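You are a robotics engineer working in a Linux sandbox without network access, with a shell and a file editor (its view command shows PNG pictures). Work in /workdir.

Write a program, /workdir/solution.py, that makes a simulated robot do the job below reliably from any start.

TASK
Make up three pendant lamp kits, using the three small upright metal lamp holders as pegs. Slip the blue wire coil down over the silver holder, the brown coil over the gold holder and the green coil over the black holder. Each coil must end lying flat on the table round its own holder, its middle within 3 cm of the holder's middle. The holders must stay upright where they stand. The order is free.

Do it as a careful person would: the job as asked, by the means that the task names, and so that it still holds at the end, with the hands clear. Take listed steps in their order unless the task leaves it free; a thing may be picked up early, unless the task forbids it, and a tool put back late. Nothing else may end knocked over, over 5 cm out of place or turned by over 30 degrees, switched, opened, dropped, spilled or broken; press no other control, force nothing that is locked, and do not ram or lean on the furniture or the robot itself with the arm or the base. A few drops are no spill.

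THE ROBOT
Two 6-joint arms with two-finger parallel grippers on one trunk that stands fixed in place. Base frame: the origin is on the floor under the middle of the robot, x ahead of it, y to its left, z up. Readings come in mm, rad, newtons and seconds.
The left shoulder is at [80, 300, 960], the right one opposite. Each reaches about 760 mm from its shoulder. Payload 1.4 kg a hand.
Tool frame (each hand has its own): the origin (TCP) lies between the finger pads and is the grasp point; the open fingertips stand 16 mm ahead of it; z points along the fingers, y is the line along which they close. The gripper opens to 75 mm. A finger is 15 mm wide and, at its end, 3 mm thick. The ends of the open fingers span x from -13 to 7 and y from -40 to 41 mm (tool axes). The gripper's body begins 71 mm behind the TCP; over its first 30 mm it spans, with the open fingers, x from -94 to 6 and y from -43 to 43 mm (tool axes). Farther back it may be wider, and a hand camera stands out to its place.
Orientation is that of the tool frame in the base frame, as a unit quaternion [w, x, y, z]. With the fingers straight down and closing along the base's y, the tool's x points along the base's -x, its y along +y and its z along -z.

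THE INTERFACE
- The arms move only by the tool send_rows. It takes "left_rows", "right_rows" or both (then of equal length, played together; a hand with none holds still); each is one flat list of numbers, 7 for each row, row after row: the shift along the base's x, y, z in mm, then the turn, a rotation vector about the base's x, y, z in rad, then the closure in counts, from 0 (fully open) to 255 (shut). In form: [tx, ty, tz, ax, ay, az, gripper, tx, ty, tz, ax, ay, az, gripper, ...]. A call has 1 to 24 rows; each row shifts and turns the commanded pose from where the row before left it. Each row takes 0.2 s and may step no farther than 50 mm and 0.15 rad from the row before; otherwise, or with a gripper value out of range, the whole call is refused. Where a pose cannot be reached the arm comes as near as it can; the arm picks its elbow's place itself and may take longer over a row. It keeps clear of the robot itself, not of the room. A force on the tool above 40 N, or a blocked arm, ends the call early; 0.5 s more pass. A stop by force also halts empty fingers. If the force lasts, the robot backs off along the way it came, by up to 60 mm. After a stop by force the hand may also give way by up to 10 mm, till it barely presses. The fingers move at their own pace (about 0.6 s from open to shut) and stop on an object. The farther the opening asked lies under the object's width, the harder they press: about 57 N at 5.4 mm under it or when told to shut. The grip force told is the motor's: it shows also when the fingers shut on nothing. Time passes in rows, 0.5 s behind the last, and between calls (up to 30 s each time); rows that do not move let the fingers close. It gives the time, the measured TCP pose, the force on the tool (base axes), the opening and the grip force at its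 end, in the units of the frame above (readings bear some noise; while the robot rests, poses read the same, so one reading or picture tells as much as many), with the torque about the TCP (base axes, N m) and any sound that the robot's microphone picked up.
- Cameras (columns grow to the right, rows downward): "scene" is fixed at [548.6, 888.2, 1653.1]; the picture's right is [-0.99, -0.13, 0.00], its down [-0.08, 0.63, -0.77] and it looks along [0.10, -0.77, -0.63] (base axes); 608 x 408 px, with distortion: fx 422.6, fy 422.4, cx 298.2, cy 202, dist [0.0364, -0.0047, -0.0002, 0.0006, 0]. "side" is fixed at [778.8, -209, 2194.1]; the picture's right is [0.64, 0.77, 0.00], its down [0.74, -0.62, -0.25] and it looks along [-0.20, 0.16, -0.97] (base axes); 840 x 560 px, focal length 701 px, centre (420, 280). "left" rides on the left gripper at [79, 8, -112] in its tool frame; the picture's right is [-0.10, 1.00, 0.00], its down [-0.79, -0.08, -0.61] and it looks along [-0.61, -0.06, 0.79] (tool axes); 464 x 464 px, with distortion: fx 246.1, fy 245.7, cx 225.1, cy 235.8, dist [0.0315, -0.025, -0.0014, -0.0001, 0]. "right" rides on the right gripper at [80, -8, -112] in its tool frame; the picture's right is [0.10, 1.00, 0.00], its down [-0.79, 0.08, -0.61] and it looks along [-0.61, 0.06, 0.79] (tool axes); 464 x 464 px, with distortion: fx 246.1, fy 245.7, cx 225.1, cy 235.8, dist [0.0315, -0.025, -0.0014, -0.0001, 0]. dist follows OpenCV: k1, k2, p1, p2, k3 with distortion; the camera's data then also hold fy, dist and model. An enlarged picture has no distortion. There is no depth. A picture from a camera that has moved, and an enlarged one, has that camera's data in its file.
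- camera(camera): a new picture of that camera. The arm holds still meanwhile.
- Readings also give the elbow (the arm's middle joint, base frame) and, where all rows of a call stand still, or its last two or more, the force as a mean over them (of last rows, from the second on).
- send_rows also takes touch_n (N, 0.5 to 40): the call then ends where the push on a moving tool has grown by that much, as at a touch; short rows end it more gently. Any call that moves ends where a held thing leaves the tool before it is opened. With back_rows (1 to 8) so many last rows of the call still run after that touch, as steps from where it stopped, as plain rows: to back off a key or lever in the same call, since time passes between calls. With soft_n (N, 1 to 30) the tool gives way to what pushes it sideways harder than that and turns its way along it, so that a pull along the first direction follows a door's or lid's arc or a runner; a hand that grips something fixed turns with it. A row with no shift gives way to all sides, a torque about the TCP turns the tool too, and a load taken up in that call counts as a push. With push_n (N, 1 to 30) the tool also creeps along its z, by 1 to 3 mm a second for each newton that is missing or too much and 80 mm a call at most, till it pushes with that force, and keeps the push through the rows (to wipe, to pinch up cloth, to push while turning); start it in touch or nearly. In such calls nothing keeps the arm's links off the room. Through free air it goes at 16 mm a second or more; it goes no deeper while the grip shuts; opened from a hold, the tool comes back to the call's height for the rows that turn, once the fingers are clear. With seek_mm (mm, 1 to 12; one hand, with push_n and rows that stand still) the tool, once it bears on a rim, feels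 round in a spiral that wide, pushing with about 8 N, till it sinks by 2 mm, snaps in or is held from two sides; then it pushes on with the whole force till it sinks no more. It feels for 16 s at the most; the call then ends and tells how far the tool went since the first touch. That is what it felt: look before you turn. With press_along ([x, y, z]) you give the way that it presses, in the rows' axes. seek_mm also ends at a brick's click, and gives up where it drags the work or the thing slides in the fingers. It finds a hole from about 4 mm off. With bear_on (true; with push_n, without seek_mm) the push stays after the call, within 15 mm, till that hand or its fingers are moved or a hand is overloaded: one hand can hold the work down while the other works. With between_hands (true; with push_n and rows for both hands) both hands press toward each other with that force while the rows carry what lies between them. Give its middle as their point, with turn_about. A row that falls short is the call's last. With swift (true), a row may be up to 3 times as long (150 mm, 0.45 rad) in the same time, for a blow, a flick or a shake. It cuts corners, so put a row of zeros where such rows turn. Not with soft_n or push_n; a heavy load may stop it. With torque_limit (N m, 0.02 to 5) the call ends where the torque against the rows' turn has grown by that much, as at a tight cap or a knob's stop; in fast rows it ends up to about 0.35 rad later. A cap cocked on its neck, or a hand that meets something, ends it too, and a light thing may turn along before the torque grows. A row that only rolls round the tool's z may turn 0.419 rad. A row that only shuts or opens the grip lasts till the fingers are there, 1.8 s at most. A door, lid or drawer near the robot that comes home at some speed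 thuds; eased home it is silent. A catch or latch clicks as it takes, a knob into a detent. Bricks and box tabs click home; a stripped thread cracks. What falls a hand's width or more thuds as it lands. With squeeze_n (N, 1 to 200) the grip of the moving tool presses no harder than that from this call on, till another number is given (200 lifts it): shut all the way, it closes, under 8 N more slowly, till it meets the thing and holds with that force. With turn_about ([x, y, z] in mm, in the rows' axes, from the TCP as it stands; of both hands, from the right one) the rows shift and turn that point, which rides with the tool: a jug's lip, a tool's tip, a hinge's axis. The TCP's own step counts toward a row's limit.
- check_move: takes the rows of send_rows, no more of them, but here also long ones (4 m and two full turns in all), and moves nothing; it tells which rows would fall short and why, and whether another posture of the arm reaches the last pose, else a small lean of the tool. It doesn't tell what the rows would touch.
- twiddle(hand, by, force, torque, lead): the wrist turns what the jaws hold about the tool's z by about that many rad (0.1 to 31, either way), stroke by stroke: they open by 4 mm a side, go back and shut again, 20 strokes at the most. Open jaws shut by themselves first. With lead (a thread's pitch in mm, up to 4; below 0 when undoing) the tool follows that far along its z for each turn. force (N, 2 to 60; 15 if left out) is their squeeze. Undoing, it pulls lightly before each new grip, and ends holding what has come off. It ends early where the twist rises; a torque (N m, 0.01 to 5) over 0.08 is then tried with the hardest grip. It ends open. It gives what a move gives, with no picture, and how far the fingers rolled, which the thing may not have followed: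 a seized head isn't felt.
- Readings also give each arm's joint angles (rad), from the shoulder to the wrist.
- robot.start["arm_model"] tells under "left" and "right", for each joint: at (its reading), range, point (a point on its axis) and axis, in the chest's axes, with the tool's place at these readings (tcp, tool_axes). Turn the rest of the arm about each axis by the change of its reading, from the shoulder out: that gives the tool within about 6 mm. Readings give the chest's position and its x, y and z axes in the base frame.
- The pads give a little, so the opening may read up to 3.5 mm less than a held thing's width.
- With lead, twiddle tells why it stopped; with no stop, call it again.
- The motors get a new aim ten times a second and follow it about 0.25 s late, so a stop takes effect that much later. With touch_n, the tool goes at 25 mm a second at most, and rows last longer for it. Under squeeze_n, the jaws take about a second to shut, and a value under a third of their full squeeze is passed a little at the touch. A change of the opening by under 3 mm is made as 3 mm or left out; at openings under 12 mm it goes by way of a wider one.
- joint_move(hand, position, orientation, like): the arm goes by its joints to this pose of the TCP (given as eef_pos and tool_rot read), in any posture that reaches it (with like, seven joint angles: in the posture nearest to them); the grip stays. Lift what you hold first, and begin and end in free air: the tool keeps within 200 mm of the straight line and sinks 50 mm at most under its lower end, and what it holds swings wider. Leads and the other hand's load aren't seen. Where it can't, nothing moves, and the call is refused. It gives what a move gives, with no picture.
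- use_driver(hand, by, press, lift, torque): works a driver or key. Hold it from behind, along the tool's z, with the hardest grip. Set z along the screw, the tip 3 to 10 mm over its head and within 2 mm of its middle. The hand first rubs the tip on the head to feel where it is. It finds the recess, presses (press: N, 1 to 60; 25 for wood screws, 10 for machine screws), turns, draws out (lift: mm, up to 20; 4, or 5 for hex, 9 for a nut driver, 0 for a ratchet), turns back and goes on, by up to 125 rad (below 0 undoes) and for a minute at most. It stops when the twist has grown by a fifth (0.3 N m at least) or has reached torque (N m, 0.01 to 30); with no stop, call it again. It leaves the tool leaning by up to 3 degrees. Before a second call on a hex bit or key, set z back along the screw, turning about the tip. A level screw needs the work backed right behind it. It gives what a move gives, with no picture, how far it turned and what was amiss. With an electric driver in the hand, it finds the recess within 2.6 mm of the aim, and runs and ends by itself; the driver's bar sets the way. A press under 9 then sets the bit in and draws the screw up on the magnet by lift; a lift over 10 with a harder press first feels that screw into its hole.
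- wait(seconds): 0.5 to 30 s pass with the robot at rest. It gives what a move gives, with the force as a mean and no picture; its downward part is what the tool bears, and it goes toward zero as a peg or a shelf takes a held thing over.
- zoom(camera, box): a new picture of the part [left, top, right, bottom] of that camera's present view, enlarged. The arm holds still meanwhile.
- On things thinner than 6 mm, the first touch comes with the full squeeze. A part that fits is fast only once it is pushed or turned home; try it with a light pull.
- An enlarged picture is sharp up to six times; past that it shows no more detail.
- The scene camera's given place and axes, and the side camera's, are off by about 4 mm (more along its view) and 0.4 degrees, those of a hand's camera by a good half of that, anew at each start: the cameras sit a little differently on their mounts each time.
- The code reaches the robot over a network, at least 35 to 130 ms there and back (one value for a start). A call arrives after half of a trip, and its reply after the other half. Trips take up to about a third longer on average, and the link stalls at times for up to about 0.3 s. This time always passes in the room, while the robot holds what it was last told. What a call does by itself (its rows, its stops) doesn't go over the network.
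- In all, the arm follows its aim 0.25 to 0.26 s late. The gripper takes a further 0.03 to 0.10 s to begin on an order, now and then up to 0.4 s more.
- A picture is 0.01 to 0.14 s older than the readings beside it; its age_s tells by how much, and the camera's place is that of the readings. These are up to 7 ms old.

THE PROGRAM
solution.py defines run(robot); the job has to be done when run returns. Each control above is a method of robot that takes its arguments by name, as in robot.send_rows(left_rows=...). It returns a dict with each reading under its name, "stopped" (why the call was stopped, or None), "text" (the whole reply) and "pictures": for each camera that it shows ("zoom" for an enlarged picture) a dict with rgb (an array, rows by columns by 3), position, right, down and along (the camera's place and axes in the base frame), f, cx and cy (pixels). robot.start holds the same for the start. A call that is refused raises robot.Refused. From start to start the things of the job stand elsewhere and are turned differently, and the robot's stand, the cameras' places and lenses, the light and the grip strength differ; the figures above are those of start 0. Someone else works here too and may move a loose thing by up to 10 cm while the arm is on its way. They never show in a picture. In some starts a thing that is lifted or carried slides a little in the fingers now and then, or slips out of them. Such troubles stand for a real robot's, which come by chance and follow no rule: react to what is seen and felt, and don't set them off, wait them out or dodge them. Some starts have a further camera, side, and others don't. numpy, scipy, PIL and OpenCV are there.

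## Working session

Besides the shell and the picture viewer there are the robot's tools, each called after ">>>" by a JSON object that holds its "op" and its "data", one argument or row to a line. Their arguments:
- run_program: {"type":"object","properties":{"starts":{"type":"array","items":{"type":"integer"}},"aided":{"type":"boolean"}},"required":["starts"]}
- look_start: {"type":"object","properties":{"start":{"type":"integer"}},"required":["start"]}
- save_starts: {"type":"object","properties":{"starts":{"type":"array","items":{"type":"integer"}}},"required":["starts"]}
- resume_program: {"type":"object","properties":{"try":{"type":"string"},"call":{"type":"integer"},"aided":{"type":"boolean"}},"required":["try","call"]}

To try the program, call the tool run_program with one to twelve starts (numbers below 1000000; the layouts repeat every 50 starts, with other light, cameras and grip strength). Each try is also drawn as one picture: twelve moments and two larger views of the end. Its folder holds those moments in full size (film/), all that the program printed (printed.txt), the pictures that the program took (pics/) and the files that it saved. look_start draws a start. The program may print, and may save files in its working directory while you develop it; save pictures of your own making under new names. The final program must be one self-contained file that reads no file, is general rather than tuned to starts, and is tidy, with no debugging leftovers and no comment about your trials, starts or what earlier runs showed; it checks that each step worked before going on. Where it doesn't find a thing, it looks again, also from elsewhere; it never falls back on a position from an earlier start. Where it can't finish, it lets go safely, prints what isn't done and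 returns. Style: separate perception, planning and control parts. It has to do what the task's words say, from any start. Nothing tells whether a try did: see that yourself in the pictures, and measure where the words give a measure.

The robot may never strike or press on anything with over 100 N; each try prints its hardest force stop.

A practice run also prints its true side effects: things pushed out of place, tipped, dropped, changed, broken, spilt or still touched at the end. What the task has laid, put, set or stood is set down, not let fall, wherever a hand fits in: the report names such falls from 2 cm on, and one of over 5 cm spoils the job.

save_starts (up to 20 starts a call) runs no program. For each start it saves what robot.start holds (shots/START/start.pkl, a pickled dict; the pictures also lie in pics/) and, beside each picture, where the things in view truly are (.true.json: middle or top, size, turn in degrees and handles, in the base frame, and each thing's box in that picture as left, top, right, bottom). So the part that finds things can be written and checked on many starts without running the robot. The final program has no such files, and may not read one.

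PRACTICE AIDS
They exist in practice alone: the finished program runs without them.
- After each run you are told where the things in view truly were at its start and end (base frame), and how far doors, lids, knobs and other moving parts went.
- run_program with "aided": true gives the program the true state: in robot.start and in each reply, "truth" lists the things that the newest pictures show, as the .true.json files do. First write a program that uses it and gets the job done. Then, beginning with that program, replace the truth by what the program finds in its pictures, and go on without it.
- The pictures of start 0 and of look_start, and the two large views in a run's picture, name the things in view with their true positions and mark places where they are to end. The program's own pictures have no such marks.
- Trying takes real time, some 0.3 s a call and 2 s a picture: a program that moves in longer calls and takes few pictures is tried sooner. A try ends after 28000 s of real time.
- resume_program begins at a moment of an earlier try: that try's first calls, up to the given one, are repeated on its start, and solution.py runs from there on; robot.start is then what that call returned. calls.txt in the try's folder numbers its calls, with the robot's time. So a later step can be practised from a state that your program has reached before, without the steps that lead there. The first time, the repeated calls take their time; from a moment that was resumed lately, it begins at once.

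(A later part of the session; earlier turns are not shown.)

```bash
cd /workdir/dev; cat src/10_common.py; cat src/20_perception.py | head -420
```

```text
"""Slip three wire coils over three lamp holders.

A coil is gripped by its wall, carried with its far side raised, hooked over
its holder and set on its near edge. Easing the fingers apart then lowers it
flat. Lengths are in mm and angles in rad, in the base frame unless noted.

Parts: geometry, perception, planning, control, the job.
"""
from contextlib import suppress
from dataclasses import dataclass, replace
from itertools import combinations

import cv2
import numpy as np
from scipy import ndimage
from scipy.optimize import least_squares
from scipy.spatial.transform import Rotation


class Setback(Exception):
    """A step didn't work out."""


class Stopped(Setback):
    """A move was cut short or refused."""


# =============================================================================
# Geometry
# =============================================================================

KITS = {"blue": "silver", "brown": "gold", "green": "black"}
COIL, HOLDER = "coil", "holder"
TOLERANCE = 28.0         # how far a coil's middle may be measured from its holder's at the end

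TABLE_Z = 880.0

COIL_MID = 65.0          # radius of the middle of the wall
COIL_WALL = 13.0         # half the width of the wall
COIL_HALF = 14.5         # half the height
COIL_CORNER = 5.0        # rounding of the wall's section
COIL_OUTER = COIL_MID + COIL_WALL
COIL_REACH = 83.0        # the wall bulges this far out at the ties and at every eighth of a turn from them

HOLDER_RADIUS = 22.0
HOLDER_HEIGHT = 62.0

UP = np.array([0.0, 0.0, 1.0])
DEG = np.pi / 180


def unit(v):
    return v / np.linalg.norm(v, axis=-1, keepdims=True)


def dot(a, b):
    return np.sum(a * b, axis=-1)


def level(azimuth):
    """Horizontal unit vector(s) at the given azimuth."""
    return np.stack([np.cos(azimuth), np.sin(azimuth), np.zeros_like(azimuth)], -1)


def turn(rotvec):
    return Rotation.from_rotvec(rotvec).as_matrix()


def rotvec(matrix):
    return Rotation.from_matrix(matrix).as_rotvec()


def angle_between(a, b):
    return np.arctan2(np.linalg.norm(np.cross(a, b)), a @ b)


def ground_distance(a, b):
    return float(np.linalg.norm(a[:2] - b[:2]))


def azimuth_of(v):
    return np.arctan2(v[..., 1], v[..., 0])


def wrap(angle):
    return (angle + np.pi) % (2 * np.pi) - np.pi


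@dataclass(frozen=True)
class Pose:
    """A rigid frame: origin p and axes R (as columns). Both may be batches."""
    p: np.ndarray
    R: np.ndarray

    def __matmul__(self, other):
        return Pose(self.point(other.p), self.R @ other.R)

    def __getitem__(self, index):
        return Pose(self.p[index], self.R[index])

    def point(self, local):
        return self.p + (self.R @ np.asarray(local, float)[..., None])[..., 0]

    def points(self, local):
        """The (n, 3) local points, placed by each pose of the batch."""
        return self.p[..., None, :] + local @ np.swapaxes(self.R, -1, -2)

    def inverse(self):
        back = np.swapaxes(self.R, -1, -2)
        return Pose(-(back @ self.p[..., None])[..., 0], back)

    def shifted(self, offset):
        return Pose(self.p + offset, self.R)

    def is_near(self, other, distance, angle):
        return np.linalg.norm(self.p - other.p) < distance and np.linalg.norm(rotvec(self.R @ other.R.T)) < angle

    @staticmethod
    def from_axes(p, x, y):
        p, x, y = np.broadcast_arrays(p, x, y)
        return Pose(p, np.stack([x, y, np.cross(x, y)], -1))

    @staticmethod
    def stack(poses):
        return Pose(np.array([pose.p for pose in poses]), np.array([pose.R for pose in poses]))


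def interpolate(waypoints, step, turn_step):
    """Poses along straight legs through the waypoints, without the first one."""
    poses = []
    for a, b in zip(waypoints, waypoints[1:]):
        shift, swing = b.p - a.p, rotvec(b.R @ a.R.T)
        count = int(max(np.linalg.norm(shift) / step, np.linalg.norm(swing) / turn_step)) + 1
        poses += [Pose(a.p + shift * k / count, turn(swing * k / count) @ a.R) for k in range(1, count + 1)]
    return poses


@dataclass(frozen=True)
class Ring:
    """Where a coil is: its middle and its axis."""
    centre: np.ndarray
    normal: np.ndarray

    @staticmethod
    def lying(xy):
        return Ring(np.array([xy[0], xy[1], TABLE_Z + COIL_HALF]), UP)

    @property
    def tilt(self):
        return angle_between(self.normal, UP)

    @property
    def height(self):
        """How far its lowest point is above the table."""
        drop = ((COIL_OUTER - COIL_CORNER) * np.sin(self.tilt)
                + (COIL_HALF - COIL_CORNER) * abs(np.cos(self.tilt)) + COIL_CORNER)
        return self.centre[2] - drop - TABLE_Z

    def at_height(self, height):
        return Ring(self.centre + (height - self.height) * UP, self.normal)

    def is_near(self, other, distance, angle):
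        return (np.linalg.norm(self.centre - other.centre) < distance
                and angle_between(self.normal, other.normal) < angle)

    def motion_to(self, other):
        """The least rigid motion that lays this ring on the other."""
        axis = np.cross(self.normal, other.normal) + 1e-12
        R = turn(unit(axis) * angle_between(self.normal, other.normal))
        return Pose(other.centre - R @ self.centre, R)

    def moved(self, pose):
        return Ring(pose.point(self.centre), pose.R @ self.normal)

    def distance(self, points):
        """Signed distance of points from the coil's surface."""
        offset = points - self.centre
        height = offset @ self.normal
        radius = np.sqrt(np.maximum(dot(offset, offset) - height ** 2, 0))
        return box_distance(np.abs(radius - COIL_MID) - COIL_WALL + COIL_CORNER,
                            np.abs(height) - COIL_HALF + COIL_CORNER) - COIL_CORNER

    def wall_points(self, count):
        """Points round the middle of the wall."""
        across = unit(np.cross(self.normal, np.eye(3)[np.argmin(np.abs(self.normal))]))
        axes = np.array([across, np.cross(self.normal, across), self.normal])
        return self.centre + COIL_MID * level(np.arange(count) * 2 * np.pi / count) @ axes


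def box_distance(a, b):
    """Signed distance from a rectangle, given the excess over its two half sizes."""
    return np.hypot(np.maximum(a, 0), np.maximum(b, 0)) + np.minimum(np.maximum(a, b), 0)


def holder_distance(foot, points):
    """Signed distance of points from the holder that stands at foot."""
    offset = points - foot
    return box_distance(np.hypot(offset[..., 0], offset[..., 1]) - HOLDER_RADIUS,
                        offset[..., 2] - HOLDER_HEIGHT)


class World:
    """What is known of the table. Coils, their ties' azimuths and their holders' feet go by the coil's colour."""

    def __init__(self, clutter):
        self.coils, self.ties, self.holders = {}, {}, {}
        self.clutter = clutter

    def places(self):
        return {**{(COIL, colour): ring.centre for colour, ring in self.coils.items()},
                **{(HOLDER, colour): foot for colour, foot in self.holders.items()}}

    def put(self, kind, colour, place):
        if kind == COIL:
            self.coils[colour], self.ties[colour] = Ring.lying(place), 0.0
        else:
            self.holders[colour] = place

    def knows(self, colour):
        return colour in self.coils and colour in self.holders

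    def offset(self, colour):
        return ground_distance(self.coils[colour].centre, self.holders[colour])

    def encircles(self, colour):
        return self.knows(colour) and self.coils[colour].tilt < 12 * DEG and self.offset(colour) < 40

    def is_seated(self, colour):
        return self.knows(colour) and self.coils[colour].tilt == 0 and self.offset(colour) < TOLERANCE

    def clearance(self, points, but_coil=None, but_holder=None):
        """Distance of the points from the nearest coil or holder."""
        distances = [ring.distance(points) for colour, ring in self.coils.items() if colour != but_coil]
        distances += [holder_distance(foot, points) for colour, foot in self.holders.items() if colour != but_holder]
        return np.min([np.full(points.shape[:-1], np.inf), *distances], axis=0)


# =============================================================================
# Perception
# =============================================================================

# Colours are pairs (log red/green, log green/blue); paints are relative to the wood.
WOOD = np.array([0.13, 0.19])

LEAST_LEAN = 6 * DEG     # a coil that rests on anything but the table leans more than this
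SURE_COIL = 0.4          # support from which a coil's fit counts as a measurement
CLEAR_COIL = 0.6         # and from which it counts where the coil may have slid in the fingers
SURE_HOLDER = 0.5        # score from which a holder counts as seen where it is expected
CLEAR_HOLDER = 0.6       # and from which its finish can be told

FIXED_DOUBT = (5.0, 0.4 * DEG)       # how far a camera's pose may be off: a fixed one's and a hand's
HAND_DOUBT = (15.0, 4 * DEG)
LYING = (1.0, 0.1 * DEG)             # how far a coil on the table may seem raised and tilted to a trued camera


class View:
    """A distortion-free picture with its camera's pose (x right, y down, z along)."""

    def __init__(self, picture, pose):
        self.pose = pose
        self.focal = np.array([picture["f"], picture.get("fy", picture["f"])], float)
        self.middle = np.array([picture["cx"], picture["cy"]], float)
        rgb = np.ascontiguousarray(picture["rgb"])
        if np.any(picture.get("dist", 0)):
            lens = np.diag([*self.focal, 1.0])
            lens[:2, 2] = self.middle
            rgb = cv2.undistort(rgb, lens, np.asarray(picture["dist"], float))
        self.size = np.array(rgb.shape[1::-1])
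        self.log = np.log(cv2.GaussianBlur(rgb.astype(np.float32), (0, 0), 0.8) + 4)
        self.light = self.log.mean(axis=2)
        hue = self.log[..., :2] - self.log[..., 1:]
        wood = self._wood_pixels(hue)
        self.tint = hue - np.median(hue[wood], axis=0)
        self.wood_light = float(np.median(self.light[wood]))
        self.paint = {colour: paint_mask(self.tint, colour) for colour in KITS}
        self.coils = ndimage.binary_opening(np.any(list(self.paint.values()), axis=0), np.ones((4, 4)))

    def _wood_pixels(self, hue):
        wood = (np.abs(hue - WOOD) < [0.08, 0.09]).all(axis=2) & (self.light > 3.8)
        return wood if wood.any() else np.ones_like(wood)

    def project(self, points):
        local = (points - self.pose.p) @ self.pose.R
        depth = np.where(local[..., 2:] > 1, local[..., 2:], 1e-3)
        return local[..., :2] / depth * self.focal + self.middle

    def rays(self, pixels):
        flat = (pixels - self.middle) / self.focal
        return unit(np.column_stack([flat, np.ones(len(flat))])) @ self.pose.R.T

    def contains(self, pixels, border=0):
        return ((pixels >= border) & (pixels <= self.size - 1 - border)).all(axis=-1)

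    def pixels_per_mm(self, point):
        return self.focal[0] / max((point - self.pose.p) @ self.pose.R[:, 2], 1.0)


def sample(image, pixels):
    """The image's values at the pixels; zero outside of it."""
    flat = np.clip(pixels, -10, 1e4).astype(np.float32).reshape(-1, 2)
    padded = np.resize(flat, (len(flat) // 1024 + 1, 1024, 2))
    values = cv2.remap(np.asarray(image, np.float32), padded, None, cv2.INTER_LINEAR)
    return values.reshape(-1, *image.shape[2:])[:len(flat)].reshape(pixels.shape[:-1] + image.shape[2:])


def table_grid(area, step, z):
    x, y = np.meshgrid(*(np.arange(lo, hi + step / 2, step) for lo, hi in area.T), indexing="ij")
    return np.stack([x, y, np.full_like(x, z)], -1)


def around(point, reach):
    return np.array([point[:2] - reach, point[:2] + reach])


# ---- coils ------------------------------------------------------------------

def paint_mask(tint, colour):
    """The pixels that have the colour of this coil."""
    red, yellow = tint[..., 0], tint[..., 1]
    if colour == "blue":
        mask = (0.5 * red + 0.86 * yellow < -0.36) & (yellow < 0.7 * red)
    elif colour == "green":
        mask = (0.9 * red - 0.42 * yellow < -0.2) & (yellow > -0.12)
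    else:
        mask = (red - 0.5 * np.maximum(yellow, 0) > 0.085) & (red < 0.5) & (yellow > -0.05) & (yellow < 0.22)
    return ndimage.binary_opening(mask, np.ones((2, 2)))


def spot_coil(view, colour, area):
    """The likeliest place of a lying coil in the area, and the share of its wall seen there."""
    step = 4.0
    margin = COIL_OUTER + 30
    grid = table_grid(area + [[-margin], [margin]], step, TABLE_Z + 1.4 * COIL_HALF)
    painted = sample(view.paint[colour], view.project(grid))
    span = np.arange(-int(margin / step), int(margin / step) + 1) * step
    radius = np.hypot(*np.meshgrid(span, span))
    wall = np.abs(radius - COIL_MID) < COIL_WALL - 2
    clear = (radius < 25) | ((radius > COIL_OUTER + 16) & (radius < margin))
    kernel = wall / wall.sum() - 0.7 * clear / clear.sum()
    inner = (slice(len(span) // 2, -(len(span) // 2)),) * 2
    score = cv2.filter2D(painted, -1, kernel.astype(np.float32))[inner]
    best = np.unravel_index(np.argmax(score), score.shape)
    return Ring.lying(grid[inner][best]), float(score[best])


class Outline:
    """Sight rays through the edge of a coil's paint in one view, where the dark hand doesn't border it."""

    def __init__(self, view, colour, near, slack=35.0):
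        groove = int(np.clip(3 * view.pixels_per_mm(near.centre), 1, 7)) | 1
        mask = cv2.morphologyEx(view.paint[colour].astype(np.uint8), cv2.MORPH_CLOSE,
                                cv2.getStructuringElement(cv2.MORPH_ELLIPSE, (groove, groove)))
        patches = ndimage.label(mask)[0]
        on_wall = view.project(near.wall_points(180))
        on_wall = on_wall[view.contains(on_wall)].astype(int)
        mask &= np.isin(patches, patches[on_wall[:, 1], on_wall[:, 0]])
        soft = cv2.GaussianBlur(mask.astype(np.float32), (0, 0), 1.5)
        rows, columns = np.nonzero(mask > cv2.erode(mask, cv2.getStructuringElement(cv2.MORPH_CROSS, (3, 3))))
        slope_down, slope_right = np.gradient(soft)
        outward = -unit(np.column_stack([slope_right[rows, columns], slope_down[rows, columns]]) + 1e-9)
        pixels = np.column_stack([columns, rows]) + 0.5 * outward
        beyond = pixels + 3 * outward
        keep = (view.contains(beyond, 6) & (sample(soft, beyond) < 0.15)
                & (sample(soft, pixels - 2 * outward) > 0.7) & (sample(view.light, beyond) > view.wood_light - 1.3))
        self.origin = view.pose.p
        self.rays = view.rays(pixels[keep])
        self.rays = self.rays[self.misses(near) < slack]
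        self.rays = self.rays[::len(self.rays) // 250 + 1]

    def misses(self, ring):
        """By how much each ray misses the coil; negative where it passes through."""
        depths = (self.rays @ (ring.centre - self.origin))[:, None] + np.linspace(-84, 84, 57)
        return ring.distance(self.origin + self.rays[:, None] * np.maximum(depths, 0)[..., None]).min(axis=1)

    def grazed_sectors(self, ring, sectors=24):
        """Which sectors of the coil's circumference the outline touches."""
        grazing = self.rays[np.abs(self.misses(ring)) < 2.0]
        apart = np.linalg.norm(np.cross(grazing[:, None], ring.wall_points(sectors) - self.origin), axis=2)
        return np.bincount(apart.argmin(axis=1), minlength=sectors) >= 2


@dataclass(frozen=True)
class CoilFit:
    ring: Ring
    support: float      # share of the coil's circumference at which its outline was found
    misfit: float       # what is left unexplained; comparable between fits to the same outlines
    leans: bool = False

    @property
    def at_rest(self):
        return self.ring.at_height(0) if self.leans else Ring.lying(self.ring.centre)


def best_fit(fits):
    return max(fits, key=lambda fit: fit.support - fit.misfit / 60)


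def fit_coil(outlines, guess, height_spread, tilt_spread):
    """Fit the coil's solid to its outlines. The spreads say how far it may rise and tilt from the guess."""
    outlines = [outline for outline in outlines if len(outline.rays) >= 25]
    if not outlines:
        return CoilFit(guess, 0.0, np.inf)
    axes = unit(guess.wall_points(4)[:2] - guess.centre)

    def ring_at(x):
        return Ring(guess.centre + x[:3], unit(guess.normal + x[3:5] @ axes / COIL_MID))

    def residuals(x, softness):
        ring, swellings = ring_at(x), x[5:]
        parts = [x[:3] / 40, x[3:5] / COIL_MID / tilt_spread, swellings / 0.6,
                 [(ring.height - guess.height) / height_spread]]
        for outline, swelling in zip(outlines, swellings):
            misses = outline.misses(ring) - swelling
            robust = misses / np.hypot(1, misses / np.where(misses < 0, softness, 2 * softness))
            parts.append(robust * np.sqrt(40 / max(len(misses), 125)))
        return np.concatenate(parts)

    def jacobian(x, softness):
        here = residuals(x, softness)
        return np.column_stack([(residuals(x + step, softness) - here) / 0.1 for step in 0.1 * np.eye(len(x))])

    def solve(softnesses):
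        x = np.zeros(5 + len(outlines))
        for softness in softnesses:
            result = least_squares(residuals, x, jacobian, args=(softness,), method="lm", max_nfev=20, xtol=1e-3)
            x = result.x
        ring = ring_at(x)
        support = np.any([outline.grazed_sectors(ring) for outline in outlines], axis=0).mean()
        return CoilFit(ring, float(support), result.cost)

    return best_fit([solve((10.0, 3.0, 1.2)), solve((3.0, 1.2))])


def fit_held_coil(views, colour, guesses, height_spread, tilt_spread):
    outlines = [Outline(view, colour, guesses[0], slack=60.0) for view in views]
    return best_fit(fit_coil(outlines, guess, height_spread, tilt_spread) for guess in guesses)


def fit_resting_coil(views, colour, area, height_spread, tilt_spread):
    """Find a coil that lies flat or leans on something. The spreads allow for doubt about the cameras' poses."""
    flat, seen = max((spot_coil(view, colour, area) for view in views), key=lambda spot: spot[1], default=(None, 0))
    if seen < 0.12:
        return CoilFit(flat, 0.0, np.inf)
    outlines = [Outline(view, colour, flat, slack=60.0) for view in views]
    lying = fit_coil(outlines, flat, height_spread, tilt_spread)
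    tilted = [Ring(flat.centre, turn(20 * DEG * level(way)) @ UP).at_height(0) for way in np.arange(4) * np.pi / 2]
    leaning = best_fit(fit_coil(outlines, guess, height_spread, 20 * DEG) for guess in tilted)
    if leaning.ring.tilt > LEAST_LEAN + tilt_spread and leaning.misfit < lying.misfit - 4:
        return replace(leaning, leans=True)
    return lying


def settle_on_clutter(views, colour, ring, clutter):
    """The lying ring, or the slightly tilted one if it is seen to rest on the rim of something beside it."""
    if clutter.distance(ring.centre) > COIL_REACH + 15:
        return ring
    tilted = fit_coil([Outline(view, colour, ring) for view in views], ring, 1.0, 20 * DEG).ring
    downhill = 10 * level(azimuth_of(tilted.normal))
    rests = tilted.tilt > 1.7 * DEG and clutter.distance(ring.centre + downhill) > clutter.distance(ring.centre) + 3
    return tilted.at_height(0) if rests else ring


def tie_azimuth(views, ring):
    """The azimuth of the two white ties that face each other across the coil."""
    step = 2 * DEG
    ways = level(np.arange(180) * step)
    ways = unit(ways - np.outer(ways @ ring.normal, ring.normal))
    top = ring.centre + COIL_HALF * ring.normal + ways[:, None] * (COIL_MID + np.arange(-7, 6, 4))[:, None]
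    lights = [sample(view.light, view.project(top)).mean(axis=1) for view in views]
    peaks = sum(ndimage.white_tophat(light, 9, mode="wrap") for light in lights)
    return step * np.argmax(ndimage.gaussian_filter1d(peaks[:90] + peaks[90:], 1, mode="wrap"))


# ---- holders ----------------------------------------------------------------

# Circles that show as edges on a holder: radius, height, and how much of each faces the camera.
HOLDER_CIRCLES = ((21.0, 62.0, 180 * DEG), (16.5, 62.0, 180 * DEG), (24.5, 43.0, 105 * DEG), (22.0, 1.0, 85 * DEG))


def edge_field(view, blur):
    """Per pixel: the edge's direction as a doubled-angle vector, and whether the coils leave it in view."""
    log = cv2.GaussianBlur(view.log, (0, 0), blur)
    dx, dy = (cv2.Sobel(log, -1, *order) * (blur + 0.8) / 8 for order in ((1, 0), (0, 1)))
    xx, yy, xy = ((a * b).mean(axis=2) for a, b in ((dx, dx), (dy, dy), (dx, dy)))
    strength = xx + yy + 0.03 ** 2
    in_view = ~ndimage.binary_dilation(view.coils, iterations=3)
    return np.dstack([(xx - yy) / strength * in_view, 2 * xy / strength * in_view, in_view]).astype(np.float32)


def holder_edges(toward):
    """Points on a holder's edges, from its foot, and their tangents, seen from the azimuth toward."""
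    points, tangents = [], []
    for radius, height, half in HOLDER_CIRCLES:
        count = round(half / (9 * DEG))
        azimuths = toward + half * (2 * np.arange(count) + 1 - count) / count
        points.append(radius * level(azimuths) + height * UP)
        tangents.append(level(azimuths + np.pi / 2))
    for side in (-1, 1):
        heights = np.linspace(4, 34, 7)[:, None]
        points.append(HOLDER_RADIUS * level(toward + side * np.pi / 2) + heights * UP)
        tangents.append(np.tile(UP, (len(heights), 1)))
    return np.concatenate(points), np.concatenate(tangents)


def holder_scores(view, field, feet):
    """How well a holder standing at each of the feet, which lie close together, explains the edges."""
    middle = feet.reshape(-1, 3).mean(axis=0)
    points, tangents = holder_edges(azimuth_of(view.pose.p - middle))
    along = unit(view.project(middle + points + tangents) - view.project(middle + points) + 1e-9)
    wanted = np.column_stack([along[:, 1] ** 2 - along[:, 0] ** 2, -2 * along[:, 0] * along[:, 1]])
    found = sample(field, view.project(feet[..., None, :] + points))
    return dot(found[..., :2], wanted).sum(axis=-1) / np.maximum(found[..., 2].sum(axis=-1), 0.75 * len(points))


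def holder_finish(view, foot):
    """Whether the holder at foot is gold, black or silver."""
    azimuths = np.linspace(0, 2 * np.pi, 24, endpoint=False)
    body = view.project(foot + np.concatenate([14 * level(azimuths) + z * UP for z in (35, 48, 60)]))
    body = body[view.contains(body) & (sample(view.coils, body) < 0.5)]
    ground = view.project(foot + np.concatenate([r * level(azimuths) for r in (45, 70, 100)]))
    ground = ground[view.contains(ground) & (sample(view.coils, ground) < 0.5)]
    if not len(body) or not len(ground):
        return None
    if np.median(sample(view.tint, body)[:, 1]) > 0.14:
        return "gold"
    shade = np.median(sample(view.light, body)) - np.percentile(sample(view.light, ground), 65)
    return "black" if shade < -1.05 else "silver"


@dataclass(frozen=True)
class HolderFit:
    foot: np.ndarray
    finish: str
    score: float


def find_holders(view, area, floor=TABLE_Z, least=0.25):
    """The holders that stand in the area, the clearest first."""
    step, block = 3.0, 40
    grid = table_grid(area, step, floor)
    scale = view.pixels_per_mm(grid.mean(axis=(0, 1)))
    field = edge_field(view, max(0.5, 0.9 * scale))
    score = np.zeros(grid.shape[:2])
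    for i in range(0, grid.shape[0], block):
        for j in range(0, grid.shape[1], block):
            feet = grid[i:i + block, j:j + block]
            if view.contains(view.project(feet + 40 * UP)).any():
                score[i:i + block, j:j + block] = holder_scores(view, field, feet)
    peaks = (score == ndimage.maximum_filter(score, 15)) & (score > 0.6 * least)
    field = edge_field(view, max(0.4, 0.5 * scale))
    fits = []
    for foot in grid[peaks][np.argsort(-score[peaks])[:12]]:
        feet = table_grid(around(foot, 4.0), 0.5, floor).reshape(-1, 3)
        fine = holder_scores(view, field, feet)
        if fine.max() > least:
            foot = feet[np.argmax(fine)]
            fits.append(HolderFit(foot, holder_finish(view, foot), float(fine.max())))
    return sorted(fits, key=lambda fit: -fit.score)


def refind_holder(view, world, colour):
    """This kit's holder, where it stood or moved nearby; None if it can't be seen."""
    last = world.holders[colour]
    others = [foot for other, foot in world.holders.items() if other != colour]
    for fit in find_holders(view, around(last, 125.0)):
        if any(ground_distance(fit.foot, foot) < 40 for foot in others):
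            continue
        stayed = fit.score > SURE_HOLDER and ground_distance(fit.foot, last) < 25
        if stayed or fit.score > CLEAR_HOLDER and fit.finish == KITS[colour]:
            return fit
    return None


def mean_foot(fits):
    return np.average([fit.foot for fit in fits], axis=0, weights=[fit.score ** 2 for fit in fits])


# ---- other things on the table ----------------------------------------------

class Clutter:
    """Large things on the far part of the table: where there is no coil and none of the views shows bare wood."""
    AREA = np.array([[520.0, -680.0], [1000.0, 560.0]])
    STEP = 4.0
    LEAST_RADIUS = 50.0
    HEIGHT = 150.0

    def __init__(self, views=(), coils=()):
        grid = table_grid(self.AREA, self.STEP, TABLE_Z + 3)
        seen, bare = np.zeros((2, *grid.shape[:2]), bool)
        for view in views:
            pixels = view.project(grid)
            warmth = sample(cv2.GaussianBlur(view.tint.sum(axis=2), (0, 0), 1), pixels)
            wood = (warmth > -0.075) & (warmth < 0.3) & (sample(view.light, pixels) > view.wood_light - 0.7)
            seen |= view.contains(pixels)
            bare |= ndimage.binary_opening(wood, np.ones((3, 3)))
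        patches = ndimage.label(bare)[0]
        bare &= np.bincount(patches.ravel())[patches] > 400
        for ring in coils:
            bare |= np.linalg.norm(grid - ring.centre, axis=-1) < COIL_OUTER
        core = self._distance_from(bare) > self.LEAST_RADIUS
        solid = seen & (self._distance_from(core) <= self.LEAST_RADIUS)
        self.map = self._distance_from(solid) - self._distance_from(~solid)

    def _distance_from(self, mask):
        return self.STEP * ndimage.distance_transform_edt(~mask) if mask.any() else np.full(mask.shape, 1000.0)

    def distance(self, points):
        """Signed distance of the points from the clutter's outline on the table."""
        within = np.clip(points[..., :2], *self.AREA)
        cells = (within - self.AREA[0]) / self.STEP
        return sample(self.map, cells[..., ::-1]) + np.linalg.norm(points[..., :2] - within, axis=-1)

    def clearance(self, points):
        """Distance of the points from the clutter, taken as a steep mound."""
        heights = points[..., 2] - TABLE_Z
        return np.maximum(self.distance(points) + 0.3 * heights, heights - self.HEIGHT)


# ---- cameras ----------------------------------------------------------------

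def picture_pose(picture):
    u, _, vt = np.linalg.svd(np.array([picture["right"], picture["down"], picture["along"]], float).T)
    return Pose(np.array(picture["position"], float), u @ vt)


class Camera:
    """A fixed camera or, given its pose, that of a resting hand. It is used through enlarged pictures."""

    def __init__(self, robot, name, pose=None):
        self.robot, self.name = robot, name
        self.doubt, self.spreads = (HAND_DOUBT, HAND_DOUBT) if pose else (FIXED_DOUBT, LYING)
        picture = robot.start["pictures"][name]
        self.pose = pose or picture_pose(picture)
        self.overview = View(picture, self.pose)

    def close_up(self, area, top=110.0):
        """A view of this area of the table up to that height; None if it lies outside the picture."""
        corners = np.array([[x, y, TABLE_Z + z] for x in area[:, 0] for y in area[:, 1] for z in (0, top)])
        pixels = np.clip(self.overview.project(corners), 0, self.overview.size)
        low, high = pixels.min(axis=0), pixels.max(axis=0)
        if (high - low).min() < 20:
            return None
        reply = self.robot.zoom(camera=self.name, box=[int(edge) for edge in (*low, *high)])
        return View(reply["pictures"]["zoom"], self.pose)


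def close_ups(cameras, *points, reach):
    area = np.array([np.min(points, axis=0)[:2] - reach, np.max(points, axis=0)[:2] + reach])
    return [view for camera in cameras if (view := camera.close_up(area))]


def sight_things(tiles):
    """What one camera's views of their areas show, as {(kind, colour): (score, point)}."""
    colours = {finish: colour for colour, finish in KITS.items()}
    sightings = []
```

```bash
cd /workdir/dev; sed -n 420,600p src/20_perception.py; cat src/40_control.py
```

```text
    sightings = []
    for view, area in tiles:
        for colour in KITS:
            ring, seen = spot_coil(view, colour, area)
            if seen > 0.3:
                fit = fit_coil([Outline(view, colour, ring)], ring, *LYING)
                sightings.append((fit.support + seen, (COIL, colour), fit.ring.centre))
        sightings += [(fit.score, (HOLDER, colours[fit.finish]), fit.foot)
                      for fit in find_holders(view, area) if fit.score > CLEAR_HOLDER and fit.finish]
    return {thing: (score, point) for score, thing, point in sorted(sightings, key=lambda sighting: sighting[0])}


def reproject(point, old, new):
    """Where a point that a camera at the old pose saw lies, at the same height, if it was at the new pose."""
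    ray = (new @ old.inverse()).point(point) - new.p
    return new.p + ray * (point[2] - new.p[2]) / ray[2]


def reconcile(cameras, sightings, known):
    """Poses for the cameras with which their sightings agree with each other and with the known places."""
    doubts = np.array([np.repeat(camera.doubt, 3) for camera in cameras])

    def poses_at(x):
        return [Pose(camera.pose.p + change[:3], turn(change[3:]) @ camera.pose.R)
                for camera, change in zip(cameras, x.reshape(-1, 6) * doubts)]

    def gaps_at(x):
        places = [{thing: reproject(point, camera.pose, pose) for thing, (_, point) in seen.items()}
                  for camera, pose, seen in zip(cameras, poses_at(x), sightings)]
        return np.reshape([(a[thing] - b[thing])[:2] for a, b in combinations([known, *places], 2)
                           for thing in a if thing in b], (-1, 2))

    start = np.zeros(doubts.size)
    same = np.linalg.norm(gaps_at(start), axis=1) < 120

    def residuals(x):
        gaps = gaps_at(x)[same].ravel() / 1.5
        return np.concatenate([x, gaps / (1 + gaps ** 2 / 4) ** 0.25])

    return poses_at(least_squares(residuals, start).x)


# ---- keeping track ----------------------------------------------------------

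def kit(*colours):
    return {(kind, colour) for kind in (COIL, HOLDER) for colour in colours}


class Tracker:
    """Keeps the world up to date from the pictures, and tells the hands where they truly are."""
    AREAS = [np.array([[360.0, y - 200], [880.0, y + 200]]) for y in (-320, -30, 260)]

    def __init__(self, robot):
        self.cameras = [Camera(robot, name) for name in ("scene", "side") if name in robot.start["pictures"]]
        self.world = World(Clutter())

    def first_look(self):
        views = self.survey(self.cameras, kit(*KITS))
        self.world.clutter = Clutter(views, self.world.coils.values())

    def survey(self, cameras, wanted):
        """Look over the whole table for the wanted things, and true up the cameras' poses. Returns the views."""
        tiles = [[(view, area + [[-60], [60]]) for area in self.AREAS if (view := camera.close_up(area))]
                 for camera in cameras]
        sightings = [sight_things(own) for own in tiles]
        known = {thing: place for thing, place in self.world.places().items() if thing not in wanted}
        found = []
        for camera, pose, own, seen in zip(cameras, reconcile(cameras, sightings, known), tiles, sightings):
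            found += [(score, thing, reproject(point, camera.pose, pose)) for thing, (score, point) in seen.items()]
            camera.pose = pose
            for view, _ in own:
                view.pose = pose
        for _, (kind, colour), point in sorted(found, key=lambda entry: -entry[0]):
            taken = any(other == kind and ground_distance(point, place) < 40 for (other, _), place in known.items())
            if (kind, colour) in wanted and (kind, colour) not in known and not taken:
                known[kind, colour] = point
                self.world.put(kind, colour, point)
        return [view for own in tiles for view, _ in own]

    def search(self, cameras, wanted):
        """Find and measure the wanted things anywhere on the table. Returns those that are still missing."""
        self.survey(cameras, wanted)
        return wanted - self.measure(cameras, {colour for _, colour in wanted})

    def measure(self, cameras, colours):
        """Look closely at the things of these kits, about where they last were. Returns those that were seen."""
        seen = set()
        for colour in sorted(colours):
            places = [place for thing, place in self.world.places().items() if thing in kit(colour)]
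            views = close_ups(cameras, *places, reach=160) if places else []
            if colour in self.world.holders and self._update_holder(views, colour):
                seen.add((HOLDER, colour))
            if colour in self.world.coils and self._update_coil(views, colour, cameras[0].spreads):
                seen.add((COIL, colour))
        return seen

    def sight_coil(self, hand, colour):
        """Measure the coil from just above it, and by that where the hand truly is."""
        view = hand.look()
        near = fit_resting_coil([view], colour, around(self.world.coils[colour].centre, 130), *HAND_DOUBT)
        if near.support < SURE_COIL:
            raise Setback("it isn't where it was")
        views = close_ups(self.cameras, near.ring.centre, reach=140)
        far = fit_resting_coil(views, colour, around(near.ring.centre, 50), *LYING)
        ring = (far if far.support >= SURE_COIL else near).at_rest
        hand.correct(near.ring.motion_to(ring))
        view.pose = hand.camera_pose
        self.world.coils[colour], self.world.ties[colour] = ring, tie_azimuth([view], ring)
        if far.support < SURE_COIL and self.world.encircles(colour):
            self._update_holder([view], colour)

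    def confirm_coil(self, hand, colour):
        """Tells whether the coil still lies where the hand expects it, and trues the hand on it."""
        ring = self.world.coils[colour]
        fit = fit_coil([Outline(hand.look(), colour, ring)], ring, 10.0, 4 * DEG)
        is_there = fit.support >= 0.3 and fit.ring.is_near(ring, 11.0, 10 * DEG)
        if is_there:
            hand.correct(fit.ring.motion_to(ring))
        return is_there

    def track(self, hand, colour, standing=False):
        """Measure how the gripped coil lies in the fingers, where it truly is, and where its holder is."""
        if not hand.holds_fast():
            raise Setback("it slipped from the fingers")
        view = hand.look()
        guesses = [hand.hold.moved(hand.pose.shifted(slid * hand.pose.R[:, 2])) for slid in (0.0, 14.0, 28.0)]
        held = fit_held_coil([view], colour, guesses, 10.0, 10 * DEG)
        guesses = [held.ring] if held.support >= CLEAR_COIL else guesses
        guesses = [guess.at_height(2.0 * hand.laden) for guess in guesses] if standing else guesses
        views = close_ups(self.cameras, guesses[0].centre, self.world.holders[colour], reach=120)
        seen = fit_held_coil(views, colour, guesses, 1.5 if standing else 6.0, 3 * DEG)
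        if held.support >= CLEAR_COIL:
            hand.take_hold(held.ring)
            hand.correct(held.ring.motion_to(seen.ring if seen.support >= SURE_COIL else guesses[0]))
        elif seen.support >= SURE_COIL:
            hand.take_hold(seen.ring)
        else:
            raise Setback("it can't be made out in the fingers")
        view.pose = hand.camera_pose
        if not self._update_holder(views, colour) or seen.support < SURE_COIL:
            self._update_holder([view], colour)

    def _update_coil(self, views, colour, spreads):
        fit = fit_resting_coil(views, colour, around(self.world.coils[colour].centre, 150), *spreads)
        if fit.support < SURE_COIL:
            return False
        ring = fit.at_rest
        if spreads == LYING and not fit.leans:
            ring = settle_on_clutter(views, colour, ring, self.world.clutter)
        self.world.coils[colour], self.world.ties[colour] = ring, tie_azimuth(views, ring)
        return True

    def _update_holder(self, views, colour):
        fits = [fit for view in views if (fit := refind_holder(view, self.world, colour))]
        if fits:
            self.world.holders[colour] = mean_foot(fits)
        return bool(fits)


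# =============================================================================
# Control
# =============================================================================

# How far each joint yields to the coil's weight, per mm of its lever.
YIELD = np.array([0.0, 3.6, 4.7, 25.0, 25.0, 25.0]) * DEG / 1000
MAX_TRIM = np.array([3.0, 3.5, 3.5, 6.0, 6.0, 8.0]) * DEG

FIRM, GENTLE = 200.0, 15.0       # squeezes, in N: to carry a coil and to slide it


class Hand:
    """Moves one arm's tool to true poses, making up for the give of its joints."""

    def __init__(self, robot, name):
        self.robot, self.name = robot, name
        self.arm = Arm(robot.start, name)
        self._take_readings(robot.start)
        self.mount = self.read.inverse() @ picture_pose(robot.start["pictures"][name])
        self.command = self.read
        self.closure = 0
        self.trim = np.zeros(6)
        self.hold = None         # the gripped coil's ring in tool axes
        self.laden = False       # whether the arm bears that coil

    # ---- what it knows ----

    @property
    def pose(self):
        return self.arm.truly(self.read)

    @property
    def camera_pose(self):
        return self.pose @ self.mount

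    @property
    def grips(self):
        return self.closure == 255 and self.gap > COIL_WALL

    @property
    def coil(self):
        return self.hold.moved(self.pose)

    @property
    def grip(self):
        return grip_of(self.hold)

    @property
    def frame(self):
        return self.pose @ self.grip.inverse()

    def holds_fast(self):
        """Whether the coil is in the fingers. If they read slack, it is sliding: feel whether they catch it."""
        if self.grips and self.squeeze < 3:
            self.set_fingers([0.0], pause=3)
        return self.grips

    def look(self):
        return View(self.robot.camera(camera=self.name)["pictures"][self.name], self.camera_pose)

    def camera(self):
        return Camera(self.robot, self.name, self.camera_pose)

    def take_hold(self, ring):
        self.hold = ring.moved(self.pose.inverse())

    def correct(self, motion):
        """Take in that the tool is off from where it was believed to be by this motion, if it can be that far off."""
        tool = motion @ self.pose
        if tool.is_near(self.read, 45.0, 12 * DEG):
            self.arm.calibrate(self.read, tool)

    def start_afresh(self):
        """Drop the corrections at rest, where the tool is as it is told to be whatever a stop did to the command."""
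        self.arm.calibrate(self.read, self.read)
        if not self.command.is_near(self.read, 12.0, 4 * DEG):
            self.command = self.read

    # ---- moving the tool ----

    def follow(self, tools, propped=0.0):
        """Go through the poses. Propped is the share of the coil's weight that its foot then bears."""
        commands = [self._command_for(tool, share) for tool, share in zip(tools, np.broadcast_to(propped, len(tools)))]
        steps = (45.0, 0.14) if self.hold is None else (16.0, 0.06)
        poses = [self.command] + interpolate([self.command, *commands], *steps)
        self.command = poses[-1]
        self._send([[*(b.p - a.p), *rotvec(b.R @ a.R.T), self.closure] for a, b in zip(poses, poses[1:])])

    def glide(self, goal, step=12.0):
        self.follow(interpolate([self.pose, goal], step, 4 * DEG))

    def settle(self, goal, within=3.0):
        """Trim the command till the readings show the tool at the goal."""
        for _ in range(4):
            if self.pose.is_near(goal, within, 2 * DEG):
                return
            lag = self.arm.angles(goal) - self.arm.angles(self.pose)
            self.trim = np.clip(self.trim + 0.8 * lag, -MAX_TRIM, MAX_TRIM)
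            self.follow([goal])

    def move(self, goal):
        self.glide(goal)
        self.settle(goal)

    def untrim(self):
        self.trim = np.zeros(6)

    def lift(self):
        """Take the coil's weight over from the table, and raise it to the height at which it is carried."""
        start = self.pose
        goal = start.shifted(np.clip(CARRY_HEIGHT + TABLE_Z - self.frame.p[2], 12.0, CARRY_HEIGHT) * UP)
        self.laden = True
        self.untrim()
        rising = [start.shifted((goal.p - start.p) * share) for share in (0, 0, 0, 1 / 3, 2 / 3, 1)]
        self.follow(rising, propped=[1, 0.6, 0.3, 0, 0, 0])
        self.settle(goal, within=6.0)

    def lower(self, tool):
        """Go down to the pose at which the coil's foot stands, and hand its weight over to the table."""
        sunk = tool.shifted(-4 * UP)
        self.glide(sunk, step=6.0)
        self.follow([sunk] * 4, propped=[0.2, 0.4, 0.6, 0.8])

    # ---- moving the fingers ----

    def set_fingers(self, gaps, pause=0, **options):
        """Bring the fingers to each of the gaps in turn, with so many rows of rest after each."""
        closures = [int(round(255 * (1 - min(gap, 75) / 75))) for gap in gaps]
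        self.closure = closures[-1]
        self._send([[0.0] * 6 + [closure] for closure in closures for _ in range(1 + pause)], **options)

    def close(self, squeeze):
        self.set_fingers([0.0], pause=1 if squeeze == FIRM else 5, squeeze_n=squeeze)

    def release(self):
        """Part the fingers; little by little if they grip, so that a standing coil sinks flat between them."""
        gaps = np.arange(self.gap - 3, max(LEAVE_GAP, self.gap + 12) + 1.5, 3.1) if self.grips else [OPEN_GAP]
        for _ in range(4):
            with suppress(Stopped):
                self.set_fingers([gap for gap in gaps if gap > self.gap - 4] or [self.gap], pause=2)
                break
        self.hold, self.laden = None, False
        self.untrim()

    # ---- the link to the robot ----

    def _command_for(self, tool, propped):
        chain, angles = self.arm.chain, self.arm.angles(tool)
        if self.laden:
            placed, pivots, axes = chain.place(angles)
            lever = placed.point(self.hold.centre) - pivots
            lever -= propped * (placed.point(self.grip.inverse().p) - pivots)
            angles = angles - YIELD * dot(axes, np.cross(lever, -UP))
        return chain.place(np.clip(angles + self.trim, chain.lowest + DEG, chain.highest - DEG))[0]

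    def _send(self, rows, **options):
        for first in range(0, len(rows), 24):
            flat = [float(value) for row in rows[first:first + 24] for value in row]
            try:
                reply = self.robot.send_rows(**{f"{self.name}_rows": flat}, **options)
                self._take_readings(reply)
                reason = reply["stopped"]
            except self.robot.Refused as refusal:
                reason = f"refused: {refusal}"
            if reason:
                self.command = self.read
                self.untrim()
                raise Stopped(reason)

    def _take_readings(self, reply):
        w, x, y, z = reply[f"{self.name}_tool_rot"]
        self.read = Pose(np.array(reply[f"{self.name}_eef_pos"], float), Rotation.from_quat([x, y, z, w]).as_matrix())
        self.gap, self.squeeze = reply[f"{self.name}_finger_gap"], reply[f"{self.name}_grasp_force"]
```

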